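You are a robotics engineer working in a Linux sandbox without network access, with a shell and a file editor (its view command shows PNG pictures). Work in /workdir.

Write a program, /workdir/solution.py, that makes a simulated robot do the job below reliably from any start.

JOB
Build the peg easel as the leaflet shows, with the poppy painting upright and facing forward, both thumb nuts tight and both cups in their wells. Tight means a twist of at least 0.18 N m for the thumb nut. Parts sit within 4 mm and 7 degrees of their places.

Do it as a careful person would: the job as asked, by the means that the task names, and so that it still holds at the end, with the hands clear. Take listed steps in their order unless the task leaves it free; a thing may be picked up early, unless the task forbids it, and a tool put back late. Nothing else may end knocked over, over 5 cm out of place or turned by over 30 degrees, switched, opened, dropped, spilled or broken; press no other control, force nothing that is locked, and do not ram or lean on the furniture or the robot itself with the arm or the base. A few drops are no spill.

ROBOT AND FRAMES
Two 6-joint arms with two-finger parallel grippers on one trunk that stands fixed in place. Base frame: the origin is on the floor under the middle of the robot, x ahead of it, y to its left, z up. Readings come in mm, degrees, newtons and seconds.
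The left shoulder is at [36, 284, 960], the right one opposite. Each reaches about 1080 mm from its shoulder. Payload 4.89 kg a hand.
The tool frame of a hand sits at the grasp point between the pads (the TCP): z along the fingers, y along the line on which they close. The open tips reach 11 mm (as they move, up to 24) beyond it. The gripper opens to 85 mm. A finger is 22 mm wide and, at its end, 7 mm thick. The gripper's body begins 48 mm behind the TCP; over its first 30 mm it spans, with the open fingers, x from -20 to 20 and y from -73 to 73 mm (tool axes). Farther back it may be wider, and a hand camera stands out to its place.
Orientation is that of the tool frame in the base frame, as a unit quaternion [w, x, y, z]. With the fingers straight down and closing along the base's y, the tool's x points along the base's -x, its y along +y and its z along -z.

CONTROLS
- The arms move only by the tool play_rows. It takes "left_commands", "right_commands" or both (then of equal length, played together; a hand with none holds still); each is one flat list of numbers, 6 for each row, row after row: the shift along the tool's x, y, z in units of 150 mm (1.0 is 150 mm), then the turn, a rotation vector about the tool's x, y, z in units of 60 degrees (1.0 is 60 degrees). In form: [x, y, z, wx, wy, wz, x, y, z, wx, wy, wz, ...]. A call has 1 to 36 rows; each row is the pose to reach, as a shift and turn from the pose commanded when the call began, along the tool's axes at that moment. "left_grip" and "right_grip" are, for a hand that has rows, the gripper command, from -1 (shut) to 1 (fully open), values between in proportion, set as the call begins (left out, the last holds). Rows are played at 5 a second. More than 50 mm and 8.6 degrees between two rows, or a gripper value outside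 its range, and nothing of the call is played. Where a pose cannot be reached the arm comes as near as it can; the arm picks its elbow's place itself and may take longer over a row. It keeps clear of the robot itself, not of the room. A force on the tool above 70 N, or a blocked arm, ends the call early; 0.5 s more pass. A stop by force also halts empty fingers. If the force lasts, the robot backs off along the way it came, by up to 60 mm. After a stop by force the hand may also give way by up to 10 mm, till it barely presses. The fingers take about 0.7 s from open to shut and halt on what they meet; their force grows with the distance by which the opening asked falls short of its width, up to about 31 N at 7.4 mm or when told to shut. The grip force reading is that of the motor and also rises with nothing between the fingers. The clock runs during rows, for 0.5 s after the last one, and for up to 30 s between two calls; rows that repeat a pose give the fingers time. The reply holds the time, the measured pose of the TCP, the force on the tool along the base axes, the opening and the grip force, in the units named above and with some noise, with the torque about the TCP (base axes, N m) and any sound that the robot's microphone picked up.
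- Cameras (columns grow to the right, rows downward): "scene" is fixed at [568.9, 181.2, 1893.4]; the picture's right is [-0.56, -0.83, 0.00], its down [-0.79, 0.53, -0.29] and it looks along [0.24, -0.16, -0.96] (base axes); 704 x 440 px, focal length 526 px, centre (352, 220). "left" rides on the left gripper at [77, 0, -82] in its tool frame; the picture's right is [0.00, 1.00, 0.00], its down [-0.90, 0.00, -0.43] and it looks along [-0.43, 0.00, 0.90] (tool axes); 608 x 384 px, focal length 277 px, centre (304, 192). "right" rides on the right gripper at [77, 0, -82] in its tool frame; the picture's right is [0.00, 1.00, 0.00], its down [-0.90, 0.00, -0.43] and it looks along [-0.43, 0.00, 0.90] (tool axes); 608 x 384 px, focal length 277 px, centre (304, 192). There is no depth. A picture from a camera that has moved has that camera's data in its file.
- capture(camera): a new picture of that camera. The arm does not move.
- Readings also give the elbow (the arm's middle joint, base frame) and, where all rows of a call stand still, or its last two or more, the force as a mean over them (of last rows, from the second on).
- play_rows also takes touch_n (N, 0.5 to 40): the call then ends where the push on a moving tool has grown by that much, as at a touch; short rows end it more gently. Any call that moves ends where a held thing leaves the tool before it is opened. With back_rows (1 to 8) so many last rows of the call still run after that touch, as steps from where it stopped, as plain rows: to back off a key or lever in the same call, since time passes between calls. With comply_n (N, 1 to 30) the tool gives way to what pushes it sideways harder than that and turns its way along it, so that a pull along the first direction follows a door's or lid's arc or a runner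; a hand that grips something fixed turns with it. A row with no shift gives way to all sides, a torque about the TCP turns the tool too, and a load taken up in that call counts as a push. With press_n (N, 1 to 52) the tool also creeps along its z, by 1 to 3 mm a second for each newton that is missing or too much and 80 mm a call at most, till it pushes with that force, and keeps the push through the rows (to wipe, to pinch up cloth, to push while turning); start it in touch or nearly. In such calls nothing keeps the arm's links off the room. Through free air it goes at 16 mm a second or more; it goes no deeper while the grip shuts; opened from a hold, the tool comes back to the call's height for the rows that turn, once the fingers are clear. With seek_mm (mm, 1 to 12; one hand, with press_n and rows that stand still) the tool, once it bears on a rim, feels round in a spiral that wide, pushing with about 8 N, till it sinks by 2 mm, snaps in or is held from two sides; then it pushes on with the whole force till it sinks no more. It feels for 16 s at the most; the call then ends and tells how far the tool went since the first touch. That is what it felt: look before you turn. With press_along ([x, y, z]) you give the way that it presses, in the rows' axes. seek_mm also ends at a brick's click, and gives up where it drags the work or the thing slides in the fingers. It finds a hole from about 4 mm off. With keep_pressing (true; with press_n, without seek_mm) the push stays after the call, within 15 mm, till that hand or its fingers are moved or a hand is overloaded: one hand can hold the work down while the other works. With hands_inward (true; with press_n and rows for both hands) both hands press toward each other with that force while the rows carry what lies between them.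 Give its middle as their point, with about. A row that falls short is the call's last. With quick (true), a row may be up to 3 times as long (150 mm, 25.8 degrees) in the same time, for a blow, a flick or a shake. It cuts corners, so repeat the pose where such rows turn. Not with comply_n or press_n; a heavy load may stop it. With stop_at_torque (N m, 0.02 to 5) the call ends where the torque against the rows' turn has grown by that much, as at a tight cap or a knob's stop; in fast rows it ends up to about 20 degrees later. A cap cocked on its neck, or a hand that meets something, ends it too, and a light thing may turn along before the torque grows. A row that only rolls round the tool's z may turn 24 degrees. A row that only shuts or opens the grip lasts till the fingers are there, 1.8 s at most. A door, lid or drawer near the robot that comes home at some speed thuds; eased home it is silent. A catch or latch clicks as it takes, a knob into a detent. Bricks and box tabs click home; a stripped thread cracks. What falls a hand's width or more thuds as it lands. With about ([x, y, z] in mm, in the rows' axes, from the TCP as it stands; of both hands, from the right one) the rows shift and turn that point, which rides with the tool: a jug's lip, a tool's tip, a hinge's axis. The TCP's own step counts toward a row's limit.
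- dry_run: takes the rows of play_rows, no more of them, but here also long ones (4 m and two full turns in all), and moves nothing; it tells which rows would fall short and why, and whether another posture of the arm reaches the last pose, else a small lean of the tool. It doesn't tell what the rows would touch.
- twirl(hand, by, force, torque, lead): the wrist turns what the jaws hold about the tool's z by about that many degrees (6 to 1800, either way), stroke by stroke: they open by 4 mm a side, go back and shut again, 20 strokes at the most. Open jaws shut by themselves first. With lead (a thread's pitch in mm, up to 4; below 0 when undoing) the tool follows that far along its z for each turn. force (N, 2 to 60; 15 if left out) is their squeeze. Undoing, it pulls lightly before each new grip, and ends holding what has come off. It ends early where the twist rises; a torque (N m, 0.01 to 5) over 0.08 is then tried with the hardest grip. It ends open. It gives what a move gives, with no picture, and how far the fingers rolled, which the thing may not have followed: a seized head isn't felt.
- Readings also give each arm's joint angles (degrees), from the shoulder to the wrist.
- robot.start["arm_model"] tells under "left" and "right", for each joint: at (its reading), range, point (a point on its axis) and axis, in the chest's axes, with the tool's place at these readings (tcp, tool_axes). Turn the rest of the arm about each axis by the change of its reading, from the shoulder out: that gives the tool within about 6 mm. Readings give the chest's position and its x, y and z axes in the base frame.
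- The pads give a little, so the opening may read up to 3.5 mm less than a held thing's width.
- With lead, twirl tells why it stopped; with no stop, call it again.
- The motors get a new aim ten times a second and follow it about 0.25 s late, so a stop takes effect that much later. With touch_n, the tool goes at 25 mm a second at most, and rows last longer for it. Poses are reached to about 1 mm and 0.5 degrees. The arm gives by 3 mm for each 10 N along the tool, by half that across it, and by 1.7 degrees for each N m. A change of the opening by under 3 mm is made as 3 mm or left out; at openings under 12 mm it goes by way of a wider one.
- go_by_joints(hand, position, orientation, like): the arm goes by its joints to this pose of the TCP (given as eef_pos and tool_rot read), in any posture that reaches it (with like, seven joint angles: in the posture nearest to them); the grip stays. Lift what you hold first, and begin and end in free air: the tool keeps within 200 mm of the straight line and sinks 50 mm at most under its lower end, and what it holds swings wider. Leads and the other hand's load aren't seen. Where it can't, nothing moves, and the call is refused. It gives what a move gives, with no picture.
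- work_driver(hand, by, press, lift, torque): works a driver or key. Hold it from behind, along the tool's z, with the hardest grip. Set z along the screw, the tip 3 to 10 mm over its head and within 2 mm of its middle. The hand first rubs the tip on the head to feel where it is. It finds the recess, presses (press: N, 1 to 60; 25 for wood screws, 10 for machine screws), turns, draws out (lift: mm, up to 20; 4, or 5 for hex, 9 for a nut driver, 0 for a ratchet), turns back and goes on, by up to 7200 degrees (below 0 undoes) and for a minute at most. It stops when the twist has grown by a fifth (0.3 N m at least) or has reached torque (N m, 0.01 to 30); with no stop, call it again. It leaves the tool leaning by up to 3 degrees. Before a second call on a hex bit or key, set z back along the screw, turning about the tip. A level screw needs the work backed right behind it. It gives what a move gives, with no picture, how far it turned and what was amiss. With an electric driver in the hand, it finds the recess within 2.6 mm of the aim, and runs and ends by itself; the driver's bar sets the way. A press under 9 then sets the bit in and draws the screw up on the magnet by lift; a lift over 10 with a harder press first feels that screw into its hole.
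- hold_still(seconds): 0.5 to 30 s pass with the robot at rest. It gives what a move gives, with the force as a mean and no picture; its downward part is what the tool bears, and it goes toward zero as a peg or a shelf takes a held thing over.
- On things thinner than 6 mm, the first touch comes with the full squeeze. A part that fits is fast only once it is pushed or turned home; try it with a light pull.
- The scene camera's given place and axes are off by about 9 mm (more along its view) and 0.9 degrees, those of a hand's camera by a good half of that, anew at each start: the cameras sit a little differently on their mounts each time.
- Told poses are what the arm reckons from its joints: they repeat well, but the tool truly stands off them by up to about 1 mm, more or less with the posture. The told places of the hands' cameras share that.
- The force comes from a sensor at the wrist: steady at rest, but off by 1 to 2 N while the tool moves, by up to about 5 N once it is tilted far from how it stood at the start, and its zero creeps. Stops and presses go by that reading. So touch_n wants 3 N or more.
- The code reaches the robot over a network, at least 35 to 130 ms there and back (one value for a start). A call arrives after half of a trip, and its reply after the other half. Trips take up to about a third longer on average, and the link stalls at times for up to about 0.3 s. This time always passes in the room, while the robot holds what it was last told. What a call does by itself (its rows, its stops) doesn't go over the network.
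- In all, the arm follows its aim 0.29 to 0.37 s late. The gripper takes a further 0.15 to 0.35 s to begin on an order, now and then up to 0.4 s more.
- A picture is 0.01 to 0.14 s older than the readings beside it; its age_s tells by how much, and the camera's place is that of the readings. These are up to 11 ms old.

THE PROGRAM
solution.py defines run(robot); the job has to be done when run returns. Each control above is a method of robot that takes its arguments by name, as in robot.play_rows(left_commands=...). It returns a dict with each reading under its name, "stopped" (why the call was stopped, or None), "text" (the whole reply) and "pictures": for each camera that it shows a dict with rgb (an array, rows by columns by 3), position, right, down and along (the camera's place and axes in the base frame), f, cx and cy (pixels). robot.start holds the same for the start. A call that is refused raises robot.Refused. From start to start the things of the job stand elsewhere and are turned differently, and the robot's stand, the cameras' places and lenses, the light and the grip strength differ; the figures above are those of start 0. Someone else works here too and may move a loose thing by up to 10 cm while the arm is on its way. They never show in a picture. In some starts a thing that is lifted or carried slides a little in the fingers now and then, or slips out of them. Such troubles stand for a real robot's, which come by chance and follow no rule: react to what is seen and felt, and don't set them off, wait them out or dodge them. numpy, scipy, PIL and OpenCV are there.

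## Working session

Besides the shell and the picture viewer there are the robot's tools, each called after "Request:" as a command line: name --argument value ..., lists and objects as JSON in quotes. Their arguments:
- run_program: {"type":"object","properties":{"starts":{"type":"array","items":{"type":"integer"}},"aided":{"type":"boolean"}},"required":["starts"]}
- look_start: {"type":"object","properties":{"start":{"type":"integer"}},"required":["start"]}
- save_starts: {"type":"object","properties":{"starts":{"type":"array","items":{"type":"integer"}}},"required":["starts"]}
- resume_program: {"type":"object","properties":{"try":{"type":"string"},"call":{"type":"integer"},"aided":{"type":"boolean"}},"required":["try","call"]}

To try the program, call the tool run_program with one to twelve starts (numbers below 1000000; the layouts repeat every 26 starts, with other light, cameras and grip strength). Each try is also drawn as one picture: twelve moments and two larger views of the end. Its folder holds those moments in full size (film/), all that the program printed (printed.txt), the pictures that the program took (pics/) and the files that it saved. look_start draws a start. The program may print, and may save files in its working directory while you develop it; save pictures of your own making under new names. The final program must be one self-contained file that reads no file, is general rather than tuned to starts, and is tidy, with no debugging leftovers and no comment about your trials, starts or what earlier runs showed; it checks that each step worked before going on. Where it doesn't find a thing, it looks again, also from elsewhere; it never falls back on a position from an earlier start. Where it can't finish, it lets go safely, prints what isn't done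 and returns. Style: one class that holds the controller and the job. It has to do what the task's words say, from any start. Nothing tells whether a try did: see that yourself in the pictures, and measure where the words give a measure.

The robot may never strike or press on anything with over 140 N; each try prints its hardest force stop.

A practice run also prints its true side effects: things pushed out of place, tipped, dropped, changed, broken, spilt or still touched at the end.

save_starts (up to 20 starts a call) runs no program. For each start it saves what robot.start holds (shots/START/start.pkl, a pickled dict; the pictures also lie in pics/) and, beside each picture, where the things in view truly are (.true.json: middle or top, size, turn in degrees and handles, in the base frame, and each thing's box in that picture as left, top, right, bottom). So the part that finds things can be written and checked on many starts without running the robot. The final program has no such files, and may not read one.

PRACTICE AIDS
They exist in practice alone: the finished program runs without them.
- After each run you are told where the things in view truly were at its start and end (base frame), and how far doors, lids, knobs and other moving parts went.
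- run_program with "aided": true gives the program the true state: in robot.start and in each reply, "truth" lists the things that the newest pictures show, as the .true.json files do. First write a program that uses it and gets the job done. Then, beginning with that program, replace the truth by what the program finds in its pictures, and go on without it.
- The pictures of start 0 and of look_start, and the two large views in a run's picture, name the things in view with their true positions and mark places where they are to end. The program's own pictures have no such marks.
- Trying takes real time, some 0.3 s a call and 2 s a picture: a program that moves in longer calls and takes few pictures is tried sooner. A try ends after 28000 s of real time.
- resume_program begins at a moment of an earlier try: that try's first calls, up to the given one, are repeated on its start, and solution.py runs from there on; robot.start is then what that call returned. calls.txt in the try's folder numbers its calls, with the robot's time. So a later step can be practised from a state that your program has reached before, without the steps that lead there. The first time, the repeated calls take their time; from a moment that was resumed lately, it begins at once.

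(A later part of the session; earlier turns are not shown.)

```bash
cd /workdir; cat src/40_find.py; cat dev/build.sh dev/tx.py dev/t1.py
```

```text
    # ------------------------------------------------------------ finding things

    def new_thing(self, model, pose):
        return Record(model=model, pose=pose, grip=None, seat=None)

    def all_of(self, model):
        return [thing for thing in self.things if thing.model is model]

    def middle(self, thing):
        return carry(self.where(thing), thing.model.middle)

    def from_above(self, picture, name, grid, height):
        """A layer of a picture as seen from straight above at this height, and how well it is seen."""
        lens = self.lens(picture)
        points = np.dstack([*grid, np.full(grid[0].shape, height)])
        pixels, depth = project(picture, lens, points)
        size = np.array(picture.rgb.shape[1::-1])
        u, v = np.int32(np.clip(pixels, 0, size - 1)).transpose(2, 0, 1)
        known = (depth > 30) & ((pixels > 2) & (pixels < size - 3)).all(-1) & (self.layer(picture, "fingers")[v, u] == 0)
        weight = known * np.clip((lens[2, 3] - height) / length(points - lens[:3, 3]) - 0.45, 0, 0.4)
        return sample(cv2.GaussianBlur(self.layer(picture, name), (0, 0), 0.8), pixels), np.float32(weight)

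    def grid(self, window, cell):
        (x0, y0), (x1, y1) = window
        return np.meshgrid(np.arange(x0, x1, cell), np.arange(y0, y1, cell), indexing="ij")

    def slopes_from_above(self, pictures, colour, grid, height):
        """The mean direction of the edges at a height; doubled angles for colours of no fixed contrast."""
        total, weights = 0, 0.15
        for picture in pictures:
            image, weight = self.from_above(picture, colour, grid, height)
            slope = np.gradient(cv2.GaussianBlur(image, (0, 0), 0.7))
            slope = slope[0] + 1j * slope[1]
            if colour == "metal":
                slope = np.gradient(slope)
                slope = 4 * (1j * slope[1] + slope[0]) * -1
                slope = slope * (cv2.Laplacian(cv2.GaussianBlur(image, (0, 0), 1.0), cv2.CV_32F) < 0)
            slope /= np.abs(slope) + 10
            total = total + {"metal": slope, "canvas": slope ** 2}.get(colour, -slope) * weight
            weights = weights + weight
        return np.complex64(total / weights)

    def outline_guesses(self, model, rest, pictures, window, count):
        """Poses at which a model's outline from above suits the pictures."""
        cell = 2.0 if model.round else 3.0
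        pad = int(model.radius / cell) + 3
        grid = self.grid(np.array(window) + [[-pad * cell], [pad * cell]], cell)
        points, _, out, kinds = outline(model, carry(inverse(rest), [0, 0, 9000]), 1e5)
        points, out = carry(rest, points), unit(out @ rest[:3, :3].T * [1, 1, 0])
        keep = (kinds > 0) & (length(out) > 0.5) & (points[:, 2] > 3)
        keep &= (kinds == 2) | (np.arange(len(kinds)) % 3 == 0) | model.round
        if model is CUP and (kinds == 2).any():
            keep = kinds == 2
        spots, normals = (a[keep, 0] + 1j * a[keep, 1] for a in (points, out))
        floor = self.table.height + (0 if model is BASE or model is BOARD else 4)
        levels = floor + 8 * np.round(points[keep, 2] / 8 + 0.01)
        slopes = {level: self.slopes_from_above(pictures, model.colour, grid, level) for level in set(levels)}
        rows, columns = np.array(grid[0].shape) - 2 * pad
        power = 2 if model.colour in ("metal", "canvas") else 1
        found = []
        for yaw in range(0, 360, 3 if not model.round else 360 if abs(rest[2, 2]) > 0.99 else 15):
            rotation = np.exp(1j * np.radians(yaw))
            score = np.zeros((rows, columns), np.complex64)
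            for spot, normal, level in zip(spots * rotation / cell, (normals * rotation) ** -power, levels):
                i, j = round(spot.real) + pad, round(spot.imag) + pad
                score += slopes[level][i:i + rows, j:j + columns] * np.complex64(normal)
            score = np.ascontiguousarray(score.real)
            cells = np.argwhere(score >= cv2.dilate(score, np.ones((7, 7), np.uint8)))
            for i, j in cells[np.argsort(-score[tuple(cells.T)])[:4 * count]]:
                found.append((score[i, j], grid[0][i + pad, j + pad], grid[1][i + pad, j + pad], yaw))
        chosen = []
        for _, x, y, yaw in sorted(found, reverse=True)[:60 * count]:
            pose = shift(x, y, floor) @ turn("z", yaw) @ rest
            same = [c for c in chosen if length(carry(c, model.middle) - carry(pose, model.middle)) < 15]
            if len(chosen) < count and len(same) < 3 and all(apart(pose, c)[1] > 50 for c in same):
                if not self.crowded(self.new_thing(model, pose)):
                    chosen.append(pose)
        return chosen

    def rays(self, pictures, thing):
        """For each picture, its eye, points around a thing and how much of the thing's colour shows there."""
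        model = thing.model
        disc = np.indices((27, 27, 1)).reshape(3, -1).T / 13 - [1, 1, 0]
        disc = disc[length(disc) <= 1] * (model.radius + 5)
        rays = []
        for picture in pictures:
            lens, middle = self.lens(picture), carry(self.pose_in(picture, thing), model.middle)
            points = carry(frame(middle, middle - lens[:3, 3], lens[:3, 1]), disc)
            points = points[self.in_sight(picture, points, thing, border=1)]
            if len(points) > 40 and length(middle - lens[:3, 3]) < 460:
                tints = sample(self.layer(picture, model.colour), project(picture, lens, points[None])[0])[0]
                rays.append((picture, lens[:3, 3], points, np.clip(tints, 0, 1)))
        return rays

    def overlap(self, rays, thing):
        """How well a thing's silhouettes and its colour cover each other, from 0 to 1."""
        eyes, ends, tints = [np.zeros((0, 3))], [np.zeros((0, 3))], [[]]
        for picture, eye, points, tint in rays:
            back = inverse(self.pose_in(picture, thing))
            eyes.append(np.tile(carry(back, eye), (len(points), 1)))
            ends.append(carry(back, 2 * points - eye))
            tints.append(tint)
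        eyes, ends, tints = (np.concatenate(part) for part in (eyes, ends, tints))
        covered = np.any([hidden(ends, eyes, place, half + 0.5, True) for place, half in thing.model.rods], axis=0)
        return (covered * tints).sum() / (np.maximum(covered, tints).sum() + 10)

    def spot_guesses(self, model, pictures, window, count):
        """Poses at which a small coloured part covers spots of its colour."""
        grid, votes = self.grid(window, 3.0), []
        heights = self.table.height + np.array([12, 33])
        for height in heights:
            views = [self.from_above(picture, model.colour, grid, height) for picture in pictures]
            vote = sum(image * weight for image, weight in views) / (0.2 + sum(weight for _, weight in views))
            votes.append(cv2.GaussianBlur(vote, (0, 0), 1.8))
        score = np.max(votes, axis=0)
        cells = np.argwhere((score >= cv2.dilate(score, np.ones((15, 15), np.uint8))) & (score > 0.06))
        axes = [turn("z", a) @ turn("y", b) for b, step in ((0, 360), (180, 360), (90, 20), (45, 30), (135, 45))
                for a in range(0, 360, step)]
        heart = np.average([place[:3, 3] for place, _ in model.rods], 0, [h[0] ** 1.3 * h[2] for _, h in model.rods])
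        poses = []
        for i, j in cells[np.argsort(-score[tuple(cells.T)])[:count]]:
            centre = np.array([grid[0][i, j], grid[1][i, j], heights[np.argmax([vote[i, j] for vote in votes])]])
            for _ in range(3):
                lines = [(tint @ points / tint.sum(), eye, tint.sum()) for _, eye, points, tint
                         in self.rays(pictures, self.new_thing(model, shift(*centre - model.middle))) if tint.sum() > 5]
                across = [weight * (np.eye(3) - np.outer(*[unit(spot - eye)] * 2)) for spot, eye, weight in lines]
                centre = centre + np.linalg.solve(sum(across) + np.eye(3), sum(
                    (a @ (line[0] - centre) for a, line in zip(across, lines)), np.zeros(3)))
            rays = self.rays(pictures, self.new_thing(model, shift(*centre - model.middle)))
            tries = [self.new_thing(model, shift(*centre) @ axis @ shift(*-heart)) for axis in axes]
            for thing in sorted(tries, key=lambda t: -self.overlap(rays, t))[:4]:
                best = self.overlap(rays, thing)
                for size in np.linspace(1, 0.2, 60 if best > 0.3 else 0):
                    step = twist(self.random.normal(size=6) * size * [1.5, 1.5, 1.5, 8, 8, 0])
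                    other = self.new_thing(model, thing.pose @ shift(*model.middle) @ step @ shift(*-model.middle))
                    share = self.overlap(rays, other)
                    if share > best:
                        best, thing = share, other
                if best > 0.3:
                    poses.append(thing.pose)
        return poses

    def crowded(self, thing):
        """Whether a thing would lie inside another one."""
        points = carry(thing.pose, 0.8 * thing.model.cloud + 0.2 * thing.model.middle)
        others = [t for t in self.things if t is not thing and (t.model is BOARD) == (thing.model is BOARD)]
        if any(t.model is thing.model and length(self.middle(t) - self.middle(thing)) < 13 for t in others):
            return True
        depth = np.min([distances(points, self.where(t) @ place, half, is_rod)
                        for t in others for place, half, is_rod in t.model.solids] + [np.ones(len(points))], axis=0)
        return (depth < 0).mean() > 0.3 or depth.min() < -6

    def colours_at(self, pictures, thing, points):
        """The colours of those points of a thing that the pictures show."""
        colours = [np.zeros((0, 3))]
        for picture in pictures:
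            pose, lens = self.pose_in(picture, thing), self.lens(picture)
            world = carry(pose, points)
            seen = self.in_sight(picture, world, thing)
            seen &= ~np.any([hidden(points, carry(inverse(pose), lens[:3, 3]), *s) for s in thing.model.solids], axis=0)
            if seen.any():
                colours.append(sample(self.layer(picture, "colours"), project(picture, lens, world[None, seen])[0])[0])
        return np.vstack(colours)

    def likeness(self, pictures, thing):
        """How well the pictures bear out a thing's pose, from 0 to 1, by its edges and its colours."""
        model = thing.model
        share = self.agreement(pictures, thing)[0]
        if model is PAINTING:
            meadow, sky = ([[x, -8, z] for x in range(-75, 76, 15) for z in zs] for zs in ((25, 35), (90, 110)))
            meadow, sky = (self.colours_at(pictures, thing, np.array(p, float)) @ w
                           for p, w in ((meadow, [0, 1, -1.35]), (sky, [-1.04, 0, 1])))
            return share * (1 + (np.r_[meadow, sky] > 0).sum()) / (1 + len(meadow) + len(sky))
        if model is CUP:
            r, g, b = self.colours_at(pictures, thing, ring(10, 8)[0] + 30 * UP).T + 4
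            return share * min(((r < 1.3 * b).sum() + 0.5) / (0.6 * len(r) + 1), 1)
        if model.round:
            return 0.4 * share + 0.6 * self.overlap(self.rays(pictures, thing), thing)
        return share

    def settle(self, pictures, thing, rough=False):
        """Fits the pose of a thing that rests somewhere, and tells its likeness."""
        lean = 20 if thing.model.round else 0.05 if thing.model is BASE or thing.model is BOARD else 3
        rise = 0.5 if thing.model is BASE or thing.model is BOARD else 4
        self.fit(pictures, [self.freedom(thing, [6, 6, rise, lean, lean, max(lean, 4)])],
                 (5, 4, 3, 2, 1.5) if rough else (3, 2, 1.5), slack=5 if rough else 0)
        return self.likeness(pictures, thing)

    def search(self, model, pictures, window, rests, count=5):
        """Candidates for things of a model, with their likeness, the best first."""
        if model.colour in ("red", "brass"):
            poses = self.spot_guesses(model, pictures, window, count)
        else:
            poses = [pose for rest in rests for pose in self.outline_guesses(model, rest, pictures, window, count)]
        things = [self.new_thing(model, pose) for pose in poses]
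        found = [(self.settle(pictures, thing, rough=model.colour not in ("red", "brass")), thing) for thing in things]
        lowest = [carry(thing.pose, model.cloud)[:, 2].min() - self.table.height for _, thing in found]
        return sorted((f for f, low in zip(found, lowest) if low > -4), key=lambda f: -f[0])
#!/bin/bash
# build.sh [dev files...] : joins src pieces into solution.py
cd /workdir; cat src/*.py "$@" > solution.py; python3 -m py_compile solution.py && wc -l solution.py

def wake(robot, path):
    b = EaselBuilder(robot); reading = b.reading; restore(b, path); b.reading = reading; b.doubt = 0
    b.aim = {s: b.tool(s) for s in SIDES}
    return b
def truths(b):
    T = {}
    for t in b.reading.get('truth', []): T.setdefault(t['name'], []).append(t)
    return T
def probe(b, side, tag=''):
    p = b.capture(side); b.fit_easel([p]) if 0 else 0
    T = truths(b); out = []
    M = inverse(b.base.pose @ MAST @ shift(z=-SOCKET_DEPTH))
    for n in ('easel peg', 'easel upright', 'canvas ledge', 'easel base', 'thumb nut'):
        for t in sorted(T.get(n, []), key=lambda t: t['centre'][1]):
            c = carry(M, t['centre'])
            if abs(c[0]) < 100: out.append(f"{n.split()[-1][:3]} {c.round(1)} {t['yaw']:.0f}/{t['tilt']}")
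    log('PROBE', tag, ' | '.join(out)); return p
def prep():
    pass

def roll(b, side, degrees, step, gap, sink=0.0, wait=0, **options):
    n = int(np.ceil(abs(degrees) / step))
    rows = [[0] * 6] * wait + [[0, 0, sink * k / n / 150, 0, 0, degrees * k / n / 60] for k in range(1, n + 1)]
    t0 = b.reading['t']
    r = b.call('play_rows', **{side + '_commands': np.ravel(rows).tolist(), side + '_grip': gap / 42.5 - 1}, **options)
    b.aim[side] = b.tool(side) if r['stopped'] or 'press_n' in options else b.aim[side] @ shift(z=sink) @ turn('z', degrees)
    T = np.array(r[side + '_torque']) @ b.aim[side][:3, :3]
    log('roll', round(degrees), len(rows), options, 'sink', sink, 'took', round(r['t'] - t0, 1), 'j', r[side + '_joint angles'][6], 'F', b.force(side), 'Tz', round(T[2], 3), 'gap', b.gap(side), r[side + '_gripper_force'], b.tool(side)[:3, 3], (r['stopped'] or '')[:60])
    return r
def run(robot):
    b = wake(robot, '/workdir/runs/017_start0/c0555_install.pkl'); COUNT[0] = 602
    task = b.tasks[8]; nut = min(b.all_of(NUT), key=lambda t: t.pose[0, 3]); nut.meant = task.seat; nut.seat = b.seat_of(task, EYE, 7); task.part = nut
    for k in range(3): b.call('hold_still', seconds=30)
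    b.draw_back('left', 36); b.park('right')
    ledge = b.tasks[4].part; L = b.base.pose @ b.seat_of(b.tasks[4], EYE); end = -1
    log(untwist(inverse(L) @ b.where(ledge)))
    T = L @ pinch([end * 87, 0, 5], end * 55, 54)[0].pose
    pts = np.vstack([carry(b.where(t.part), ring(3, 6)[0] - 23 * UP) for t in b.tasks[2:4]])
    view = b.vantage('left', pts, 170, (70, 85), coming=[T, T @ shift(z=-60)])
    b.travel('left', view, gap=85); probe(b, 'left', 'start')
    b.travel('right', T @ shift(z=-60), gap=68)
    b.line('right', T, step=8, touch_n=5)
    def feel(tag):
        b.call('hold_still', seconds=0.6); log(tag, 'F', np.array(b.reading['right_mean force']) @ L[:3, :3], 'T', np.array(b.reading['right_torque']) @ L[:3, :3], b.gap('right'))
    feel('open'); b.set_gap('right', 0); feel('shut'); probe(b, 'left', 'shut')
    P = L @ shift(end * 95, 0, 10)
    U = P @ shift(z=2.5) @ turn('y', end * 0.4) @ inverse(P) @ T
    b.play('right', [U] * 2); feel('up'); probe(b, 'left', 'lift')
    for k in range(3):
        b.call('hold_still', seconds=30); feel('wait'); probe(b, 'left', 'wait')
    for name, d in (('y', L[:3, 1]), ('x', L[:3, 0])):
        for k in range(2):
            for j in range(3): b.play('right', [shift(*d * a) @ U for a in (1.2, 1.2, -1.2, -1.2) * 8 + (0, 0)])
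            feel('wiggle'); probe(b, 'left', 'wiggle ' + name)
    b.play('right', [T] * 2, 68); b.line('right', T @ shift(z=-60), step=12)
    probe(b, 'left', 'end')
```

```bash
cd /workdir; cat dev/trace.py dev/fake.py dev/lib.py dev/sub.py dev/fakeall.sh
```

```text
# ======== development tracer
import pickle, time, os, traceback
np.set_printoptions(precision=2, suppress=True, linewidth=200)
COUNT = [0, 0]
KEEP = []; T0 = time.time()
def log(*a):
    with open('log.txt', 'a') as f: print(f"[{COUNT[0]}]", *a, file=f)
_print = print
def print(*a, **k):
    if not k: log('PRINT', *a)
    _print(*a, **k)
_call = EaselBuilder.call
def call(self, control, **k):
    COUNT[0] += 1
    r = _call(self, control, **k)
    if control == 'capture': COUNT[1] += 1
    extra = {a: (np.round(v, 2).tolist() if not isinstance(v, (str, bool)) else v) for a, v in k.items() if 'commands' not in a and a != 'camera'}
    side = 'left' if 'left_commands' in k or k.get('hand') == 'left' else 'right'
    sound = [l for l in r['text'].split('\n') if 'sound' in l.lower() or 'heard' in l.lower()]
    if control != 'capture' and control != 'hold_still' and (r.get('stopped') or sound or any('grip' not in a for a in extra) or extra.get(side + '_grip') == -1):
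        log('   ', side[0], control if control != 'play_rows' else '', extra, 'pos', np.array(self.reading[side + '_eef_pos']), 'F', np.array(self.reading[side + '_force']), 'T', np.array(self.reading[side + '_torque']),
            'gap', self.reading[side + '_finger_gap'], (r.get('stopped') or '').replace('the force on the tool changed by as much as was asked','TOUCH').split('; the commanded')[0][:250], *sound, {a: v for a, v in r.items() if not a.startswith(('left_', 'right_', 'chest', 'pictures', 'truth', 'text', 'stopped', 'left j', 'right j')) and a != 't'} or '')
    return r
EaselBuilder.call = call
def wrap(name, before=None, after=None):
    f = getattr(EaselBuilder, name)
    def g(self, *a, **k):
        if before: before(self, *a, **k)
        try: r = f(self, *a, **k)
        except Setback as e:
            if not getattr(e, 'told', 0): e.told = 1; log('SETBACK in', name, ':', e)
            raise
        if after: after(self, r, *a, **k)
        return r
    setattr(EaselBuilder, name, g)
def overlay(b, p, things, scale=2):
    o = cv2.resize(p.rgb, None, fx=scale, fy=scale, interpolation=cv2.INTER_CUBIC)
    for t in things:
        m = b.match(p, t, 2.5)
        if m:
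            for u, n, f, w in zip(m.pixels, m.normals, m.offsets, m.weights):
                cv2.circle(o, tuple(np.int32((u - n * f + .5) * scale)), 1, (0, 0, 255) if abs(f) < 1 and w > .3 else (255, 0, 255), -1)
    return o
def snap(b, pics, things, tag):
    if pics: cv2.imwrite(f'o{COUNT[0]:04d}_{tag}.jpg', np.hstack([overlay(b, p, things) for p in pics[:3]])[..., ::-1], [1, 85])
def slim(pics): return [Record(**{**vars(p), 'layers': {}}) for p in pics]
def state(b): return {k: v for k, v in vars(b).items() if k != 'robot'}
ALL_MODELS = [BASE, UPRIGHT, LEDGE, HOLDER, RAIL, PAINTING, PEG, NUT, CUP, BLOCK, BOARD, RACK]
class Pk(pickle.Pickler):
    def persistent_id(self, o): return next((m.name for m in ALL_MODELS if m is o), None)
class Un(pickle.Unpickler):
    def persistent_load(self, n): return next(m for m in ALL_MODELS if m.name == n)
def checkpoint(b, tag, extra=None):
    with open(f'c{COUNT[0]:04d}_{tag}.pkl', 'wb') as f: Pk(f).dump((state(b), COUNT[0], extra))
def restore(b, path):
    st, COUNT[0], extra = Un(open(path, 'rb')).load(); vars(b).update(st); return extra
def yaw_of(T): return np.degrees(np.arctan2(T[1, 0], T[0, 0]))
def told(b, t): return f"{t.model.name} {b.middle(t)} yaw {yaw_of(b.where(t)):.1f} tilt {angle(b.where(t)[:3, 2], UP):.1f}"
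wrap('take_stock', after=lambda b, r: (log('stock', b.table, [untwist(b.mount[s]) for s in SIDES]), checkpoint(b, 'stock')))
wrap('inspect', after=lambda b, r, t, s: (log('inspect', s, told(b, t), 'like', round(b.likeness(r, t), 2), len(r)), snap(b, r, [t], 'inspect_' + t.model.name)))
wrap('find_again', before=lambda b, t: log('FIND AGAIN', told(b, t)), after=lambda b, r, t: log('  found', told(b, t)))
wrap('grasp', before=lambda b, t, p, pics: log('grasp', p.side, t.model.name, 'cost', round(p.cost, 1), 'open', p.opening, 'tip', carry(p.grasp.pose, [0, 0, tip(p.grasp.width)]), 'z', p.grasp.pose[:3, 2], 'x', p.grasp.pose[:3, 0], 'DETOUR' * hasattr(p, 'place')))
_cap = EaselBuilder.capture
def capture(self, side):
    p = _cap(self, side); KEEP.append(p); del KEEP[:-4]; return p
EaselBuilder.capture = capture
G0 = {}
wrap('measure_grip', before=lambda b, s: G0.update(g=b.held[s].grip), after=lambda b, r, s: (log('  grip', 'like', round(r, 2), 'change', untwist(shift(z=-12) @ b.held[s].grip @ inverse(G0['g']) @ shift(z=12))), snap(b, KEEP[-1:], [b.held[s]], 'grip')))
def fe0(b, pics, part=None):
    G0.update(g=part and (part.grip if part.seat is None else part.seat), b=b.base.pose)
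    if KEEP_FITS and (part or not any(b.held.values())): checkpoint(b, 'fit', (slim(pics), part))
def fe1(b, r, pics, part=None):
    if part is None and any(b.held.values()): return
    ups = [t for t in b.all_of(UPRIGHT) if t.seat is not None]; h = [part] if part else []
    ch = '' if not part else untwist(shift(z=-12) @ part.grip @ inverse(G0['g']) @ shift(z=12)) if part.seat is None else untwist(inverse(part.meant) @ part.seat)
    log('  fit base', untwist(inverse(G0['b']) @ b.base.pose), 'part', ch, 'like', np.array([[b.likeness([p], t) for p in pics] for t in [b.base] + h]).ravel(),
        'tops', *[(inverse(MAST)[:3, :3] @ (carry(t.seat, [0, 0, 240]) - carry(t.meant, [0, 0, 240]))).round(1) for t in ups])
    snap(b, pics, b.family(b.base) + h, 'fit')
KEEP_FITS = False
wrap('fit_easel', fe0, fe1)
for n in ('travel', 'fetch', 'bring', 'move_base', 'align'): wrap(n)
def tr(b, *names):
    for t in b.reading.get('truth', []):
        if any(n in t['name'] for n in names) and 'board' not in t['name'] and 'leaflet' not in t['name']: log('    TRUE', t['name'], t['centre'], t['yaw'], t['tilt'], 'on mast', carry(inverse(b.base.pose @ MAST @ shift(z=-SOCKET_DEPTH)), t['centre']).round(1))

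wrap('fit_grip', before=lambda b, s, P: G0.update(g2=b.held[s].grip), after=lambda b, r, s, P: len(P) > 1 and log('  grip2', 'like', round(r, 2), 'change', untwist(shift(z=-12) @ b.held[s].grip @ inverse(G0['g2']) @ shift(z=12))))
def pl1(b, r, side, poses, gap=None, **k):
    if not r and not k and apart(b.tool(side), b.aim[side])[0] > 3: log('  SHORT', side, b.aim[side][:3, 3], apart(b.tool(side), b.aim[side]), *[l for l in b.reading['text'].split('\n') if 'row ' in l])
wrap('play', after=pl1)

def al1(b, r, side, task):
    log('  aligned', untwist(inverse(b.base.pose @ b.seat_of(task, task.twin, task.tight + 4)) @ b.held[side].pose))
wrap('align', after=al1)
wrap('advance', after=lambda b, r, side, task, *a, **k: log('  left', round(b.height_left(side, task), 1)))
wrap('enter', after=lambda b, r, side, task, feel: log('  entered', r, round(b.height_left(side, task), 1)))
def ex1(b, r, task):
    if r:
        h, m = b.offsets(task, b.where(task.part))
        log('EXAMINED', task.model.name, 'like', round(b.likeness(r, task.part), 2), 'height', round(h, 1), 'miss', length(m).round(1), 'lean', round(angle(task.part.seat[:3, 2], task.part.meant[:3, 2]), 1), 'HOME' if b.is_home(task) else 'not home'); snap(b, r, b.family(b.base), 'examine')
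    else: log('EXAMINED', task.model.name, 'GONE'); snap(b, KEEP[-3:], b.family(b.base), 'examine')
    tr(b, task.model.name)
wrap('examine', after=ex1)
wrap('install', before=lambda b, task: (log('=== install', task.model.name, 't', b.reading['t'], 'real', round(time.time() - T0)), checkpoint(b, 'install')))
wrap('move_base', before=lambda b, goal: (log('=== move base'), checkpoint(b, 'move')))
wrap('recover', before=lambda b, task, keep: checkpoint(b, 'recover'))
for n in ('observe', 'put_away', 'lay_down', 'take_hold_again', 'tighten', 'check_hold'): wrap(n)

wrap('survey', before=lambda b, jitter: log('survey; known', [t.model.name for t in b.things]))
wrap('review', before=lambda b: log('review'), after=lambda b, r: (log('reviewed', [t.done for t in b.tasks]), snap(b, KEEP[-2:], b.family(b.base), 'review')))
wrap('run', after=lambda b, r: log('END t', b.reading['t'], 'real', round(time.time() - T0), 'pics', COUNT[1]))
# kinematic stand-in: no vision, no physics; checks row limits, reach and clearance of everything that is played
exec(open('/workdir/dev/lib.py').read())
def layout(s):
    T=truth(s%26); g=lambda n:[t for t in T if n in t['name'] and 'board' not in t['name']]
    at=lambda m,t,R: shift(*t['centre'])@turn('z',t['yaw'])@R@shift(*-m.middle)
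    out=[(BASE,shift(*g('base')[0]['centre'][:2],740)@turn('z',g('base')[0]['yaw']))]
    u=max(g('easel upright'),key=lambda t:t['centre'][1]); L=shift(*u['centre'][:2],740)@turn('z',u['yaw']+90)@shift(-3,40)
    p=g('poppy')[0]; R=shift(*p['centre'][:2],740)@turn('z',p['yaw']+180)@shift(0,95)
    out+=[(BOARD,L),(BOARD,R),(BLOCK,L@shift(80,90,6)),(PAINTING,at(PAINTING,p,EYE)),(RACK,at(PAINTING,p,EYE))]
    out+=[(UPRIGHT,at(UPRIGHT,t,turn('x',-90))) for t in g('easel upright')]
    def edge_tilt(t):
        c=np.array(t['centre']); best=None
        for B in (L,R):
            q=carry(inverse(B),c)
            for k,h in ((0,150),(1,130)):
                d=abs(abs(q[k])-h)+max(abs(q[1-k])-280+h,0)
                if best is None or d<best[0]: best=(d,B[:3,k]*np.sign(q[k]))
        return spin(np.cross(UP,best[1])*t['tilt'])
    for m,n in ((LEDGE,'ledge'),(HOLDER,'holder'),(RAIL,'rail'),(CUP,'cup')):
        out+=[(m,shift(*t['centre'])@edge_tilt(t)@turn('z',t['yaw'])@shift(*-m.middle)) for t in g(n)]
    out+=[(PEG,at(PEG,t,turn('x',t['tilt']))) for t in g('peg')]+[(NUT,at(NUT,t,turn('x',t['tilt']))) for t in g('nut')]
    x=(L[0,3]+R[0,3])/2
    return out,min((610,660,710),key=lambda n:abs(n+200-x)),x+170
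class Pk(pickle.Pickler):
    def persistent_id(self,o): return next((m.name for m in MODELS.values() if m is o),None)
def resume(s,k):
    b=Fake(s); vars(b).update(Un(open(f'/workdir/tmp/f{s}_{k}.pkl','rb')).load()); b.t0=time.time(); return b,b.tasks[k]
class Fake(EaselBuilder):
    verbose=True; views=None
    def __init__(self,s):
        super().__init__(types.SimpleNamespace(start=pickle.load(open(f'/workdir/shots/{s%26}/start.pkl','rb'))))
        self.s=s; self.n=self.pics=self.rows=0; self.notes=[]; self.w=0; self.true_aim=dict(self.aim); self.t0=time.time(); self.target=None; self.off=0; self.hi=0
    def note(self,*a):
        self.notes.append(' '.join(map(str,a)))
        if self.verbose: print(f'  [{self.n} {time.time()-self.t0:.0f}s]',*a,flush=True)
    def take_stock(self):
        T,self.table.near,self.table.far=layout(self.s); self.things=[self.new_thing(m,p) for m,p in T]; self.base=self.things[0]
    def call(self,control,**a):
        self.n+=1; reply={'stopped':None,'text':''}
        if control=='twirl':
            for t in self.all_of(NUT):
                if t.seat is not None: t.seat=t.meant
            self.put(a['hand'],self.aim[a['hand']]@shift(z=0)); return {'stopped':'twist','fingers rolled':10}
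        for side in SIDES:
            if side+'_commands' in a:
                rows=np.reshape(a[side+'_commands'],(-1,6))*[150,150,150,60,60,60]; poses=[self.true_aim[side]]+[self.true_aim[side]@twist(r) for r in rows]; self.rows+=len(rows)
                st=np.array([apart(p,q) for p,q in zip(poses,poses[1:])]).max(0)
                if st[0]>50 or st[1]>8.6: self.note('!ROW',st)
                j,sp=self.solve_joints(side,poses[1:])
                if sp.min()<-3: self.note('!REACH',side,sp.min().round(),j[np.argmin(sp)].round(),poses[-1][:3,3])
                if side+'_grip' in a: self.reading[side+'_finger_gap']=(a[side+'_grip']+1)*42.5 or self.w
                h=self.held[side]; other=self.other_arm(side); skip=[self.target]+(self.family(h) if h else [])
                for p in poses[1:]:
                    B=self.body(side,p,self.gap(side)); r=self.room(B,skip); o=self.between(self.body(side,p,self.gap(side),self.load(side)),other)
                    if r<-1 or o<0: self.note('!HIT',side,round(r,1),round(o,1),why(self,side,[p,p],self.gap(side),skip),sys._getframe(3).f_code.co_name); break
                    if h:
                        c=carry(p@h.grip,h.model.middle); self.off+=c[0]<self.table.near+10; self.hi+=1
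                self.put(side,poses[-1])
        for side,thing in self.held.items():
            if thing: thing.pose=self.tool(side)@thing.grip
        return reply
    def put(self,side,p):
        self.true_aim[side]=p; self.reading[side+'_eef_pos']=p[:3,3]; self.reading[side+'_tool_rot']=np.roll(Rotation.from_matrix(p[:3,:3]).as_quat(),1)
    def capture(self,side):
        self.n+=1; self.pics+=1; o=OTHER[side]
        return Record(side=side,rgb=np.zeros((384,608,3),np.uint8),f=277,gap=self.gap(side),layers={},centre=np.array([304,192.]),told=self.aim[side]@LENS,error=EYE,tools=dict(self.aim),other=self.body(o,self.aim[o],self.gap(o)))
    def fit(self,*a,**k): pass
    def likeness(self,*a): return .9
    def agreement(self,*a,**k): return .9,100
    def fit_seat(self,*a): return .9
    def fit_grip(self,*a): return .9
    def grasp(self,t,plan,pics):
        self.w=plan.grasp.width; self.target=t
        self.note('grasp',plan.side,t.model.name,round(plan.cost,1),'open',plan.opening,'z',plan.grasp.pose[:3,2],'DETOUR'*hasattr(plan,'place'),len(pics)); super().grasp(t,plan,pics)
    def advance(self,side,task,height,force,step=3):
        super().advance(side,task,max(height,self.stop_short(task,self.held[side].grip,self.held[side].width)),force,step)
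    def watch(self,side,task,earlier=()):
        r=super().watch(side,task,earlier)
        if not r: self.note('?no watch',task.model.name)
        return r
    def observe(self,side,earlier=(),afresh=True):
        P=super().observe(side,earlier,afresh); task=self.now
        m=np.vstack([carry(self.held[side].pose,ring(15,8)[0]+q-d*UP) for q in task.mouths for d in task.depths])
        if self.views is not None and afresh: self.views.append([render(self,p) for p in P[:2]])
        self.seen.append([f"{self.in_sight(p,m).mean():.1f}@{length(p.told[:3,3]-m.mean(0)):.0f}" for p in P if p.side!=side]); return P
    def install(self,task):
        self.now=task; self.seen=[]; self.snap(); n,p,r=self.n,self.pics,self.rows; self.off=self.hi=0; super().install(task)
        self.note('done',task.model.name,'calls',self.n-n,'pics',self.pics-p,'rows',self.rows-r,'held',self.hi,'off',self.off,self.seen[:3])
    def snap(self):
        k=sum(t.done for t in self.tasks)
        with open(f'/workdir/tmp/f{self.s}_{k}.pkl','wb') as f: Pk(f).dump({k:v for k,v in vars(self).items() if k not in('robot','views')})
    def route(self,side,goal,*a,**k):
        t=time.time(); r=super().route(side,goal,*a,**k)
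        if time.time()-t>2.5: self.note('?slow route',side,r is not None,f'{time.time()-t:.0f}s',self.aim[side][:3,3].round(),goal[:3,3].round(),goal[:3,2],sys._getframe(1).f_code.co_name,[round(self.free_room(side,p,self.other_arm(side))) for p in (self.aim[side],goal)])
        return r
    def recover(self,*a,**k): self.note('!RECOVER'); super().recover(*a,**k)
    def move_base(self,*a): super().move_base(*a); self.note('base at',self.base.pose[:2,3],round(yaw_of(self.base.pose)),'near',self.table.near)
def render(b,p,scale=1):
    o=np.full((384,608,3),255,np.uint8); o[b.layer(p,'fingers')>0]=90
    u,d=project(p,p.told,p.other[:,:3])
    for (x,y),z,r in zip(u,d,p.other[:,3]):
        if z>r+5 and abs(x)<3000 and abs(y)<3000: cv2.circle(o,(int(x),int(y)),int(r*p.f/z),(170,170,220),1)
    for t in b.things:
        pose=b.pose_in(p,t); P=carry(pose,outline(t.model,carry(inverse(pose),p.told[:3,3]),p.f)[0]); P=P[b.in_sight(p,P,t)]
        for x,y in project(p,p.told,P)[0]: cv2.circle(o,(int(x),int(y)),1,(255,0,0) if any(t is h for h in b.held.values()) else (0,0,0),-1)
    return o
if __name__=='__main__':
    S=[int(a) for a in sys.argv[1:]]
    for s in S:
        b=Fake(s); b.verbose=len(S)==1; print('start',s); b.run()
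        print('  calls',b.n,'pics',b.pics,'rows',b.rows,f'{time.time()-b.t0:.0f}s',*['\n     '+n for n in b.notes if n[0] in '!?' or 'DETOUR' in n][:12],flush=True)
import pickle,sys,types,time,glob; sys.path.insert(0,'/workdir'); sys.path.insert(0,'/workdir/dev')
open('/workdir/tmp/all.py','w').write(''.join(open(f).read() for f in sorted(glob.glob('/workdir/src/*.py'))))
exec(compile(''.join(open(f).read() for f in sorted(glob.glob('/workdir/src/*.py'))),'/workdir/tmp/all.py','exec'),globals())
from mont import mont,save
from truth import truth
np.set_printoptions(precision=2,suppress=True,linewidth=170)
def builder(s): return EaselBuilder(types.SimpleNamespace(start=pickle.load(open(f'/workdir/shots/{s%26}/start.pkl','rb'))))
def draw(b,p,things,scale=2):
    o=cv2.resize(p.rgb,None,fx=scale,fy=scale,interpolation=cv2.INTER_CUBIC)
    for t in things:
        m=b.match(p,t,2.5)
        if m:
            for u,n,f,w in zip(m.pixels,m.normals,m.offsets,m.weights):
                cv2.circle(o,tuple(np.int32((u-n*f+.5)*scale)),1,(0,0,255) if abs(f)<1 and w>.3 else (255,0,0),-1)
    return o
def yaw_of(T): return np.degrees(np.arctan2(T[1,0],T[0,0]))
NAMES={'base':'easel base','upright':'easel upright','ledge':'canvas ledge','holder':'top canvas holder','rail':'head rail','painting':'poppy field painting','peg':'easel peg','nut':'thumb nut','cup':'dipper cup'}
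MODELS={m.name:m for m in (BASE,UPRIGHT,LEDGE,HOLDER,RAIL,PAINTING,PEG,NUT,CUP,BLOCK,BOARD,RACK)}
def err(s,t):
    c=carry(t.pose,t.model.middle); T=[q for q in truth(s%26) if q['name']==NAMES.get(t.model.name) or (t.model is BOARD and 'board' in q['name'])]
    if not T: return f'{c}'
    q=min(T,key=lambda q:length(c-q['centre']))
    return f"{c-q['centre']} yaw {yaw_of(t.pose):.1f}/{q['yaw']} tilt {angle(t.pose[:3,2],UP):.0f}/{q['tilt']}"
def crop(b,p,t,size=200,dots=True,centre=None,radius=None):
    pose=b.pose_in(p,t); c=carry(pose,t.model.middle) if centre is None else centre
    u,d=project(p,b.lens(p),c); r=(radius or t.model.radius*1.35)*p.f/max(d,1); k=size/(2*r)
    if d<30 or not(0<u[0]<608 and 0<u[1]<384): return None
    M=np.array([[k,0,size/2-k*u[0]],[0,k,size/2-k*u[1]]]); o=cv2.warpAffine(p.rgb,M,(size,size),flags=cv2.INTER_CUBIC)
    m=b.match(p,t,2.5) if dots else None
    if m:
        for q,n,f,w in zip(m.pixels,m.normals,m.offsets,m.weights):
            cv2.circle(o,tuple(np.int32(np.round(M@np.r_[q-n*f,1]))),1,(0,0,255) if abs(f)<1 and w>.3 else (255,0,255),-1)
    return o
def world(s):
    b=builder(s); b.mount,T=pickle.load(open(f'/workdir/tmp/w{s}.pkl','rb')); b.things=[b.new_thing(MODELS[n],p) for n,p in T]; b.base=b.things[0]; return b
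class Un(pickle.Unpickler):
    def persistent_load(self, n): return MODELS[n]
def load(path):
    import solution
    st,n,extra=Un(open(path,'rb')).load(); b=builder(0); vars(b).update(st); return b,extra
def why(b,side,poses,gap,without=()):
    j,sp=b.solve_joints(side,poses); best=(99,)
    if sp.min()<3: return f'reach {sp.round()} {j[np.argmin(sp)].round()}'
    for k,pose in enumerate(poses):
        balls=b.body(side,pose,gap); balls[:,3]+=4*(balls[:,3]>12)
        h=(balls[:,2]-740-balls[:,3])*6; i=np.argmin(h)
        if h[i]<best[0]: best=(round(h[i],1),'table',k,carry(inverse(pose),balls[i,:3]).round(),balls[i,3])
        for t in b.things:
            if any(t is w for w in without): continue
            for place,half,r in t.model.solids:
                d=(distances(balls[:,:3],b.where(t)@place,half,r)-balls[:,3])*(6 if t.model is BOARD else 1); i=np.argmin(d)
                if d[i]<best[0]: best=(round(d[i],1),t.model.name,k,carry(inverse(pose),balls[i,:3]).round(),balls[i,3])
    return best
import json
def pics_of(b,run,upto,first=1):
    out=[]
    for f in sorted(glob.glob(f'/workdir/runs/{run}/pics/*.png')):
        n,side=f.split('/')[-1][:-4].split('_')
        if side=='scene' or not first<=int(n)<=upto: continue
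        s=json.load(open(f[:-4]+'.json')); told=frame(s['position'],s['along'],s['down']); o=OTHER[side]
        out.append(Record(side=side,rgb=cv2.imread(f)[...,::-1].copy(),f=s['f'],gap=85,layers={},centre=np.array([s['cx'],s['cy']])-.5,told=told,error=EYE,tools={side:told@inverse(LENS),o:b.rest_pose(o)},other=b.body(o,b.rest_pose(o),85),n=int(n)))
    return out
def sub(p,a,b,n=1):
    p='/workdir/src/'+p; s=open(p).read(); assert a in s,(p,a); open(p,'w').write(s.replace(a,b) if n==0 else s.replace(a,b,n))
def swap(p,start,end,new):
    p='/workdir/src/'+p; s=open(p).read(); a=s.index(start); b=s.index(end,a+1) if end else len(s); open(p,'w').write(s[:a]+new+s[b:])
#!/bin/bash
cd /workdir; export OMP_NUM_THREADS=1 OPENBLAS_NUM_THREADS=1
printf '%s\n' "$@" | xargs -P 2 -I{} sh -c 'python3 dev/fake.py {} > tmp/fake_{}.txt 2>&1'
for s in "$@"; do awk '/^  calls/{f=1} f||/^(start|Setback|Cannot|Not done|Traceback|[A-Za-z]*Error)/' tmp/fake_$s.txt | cut -c1-190; done
```

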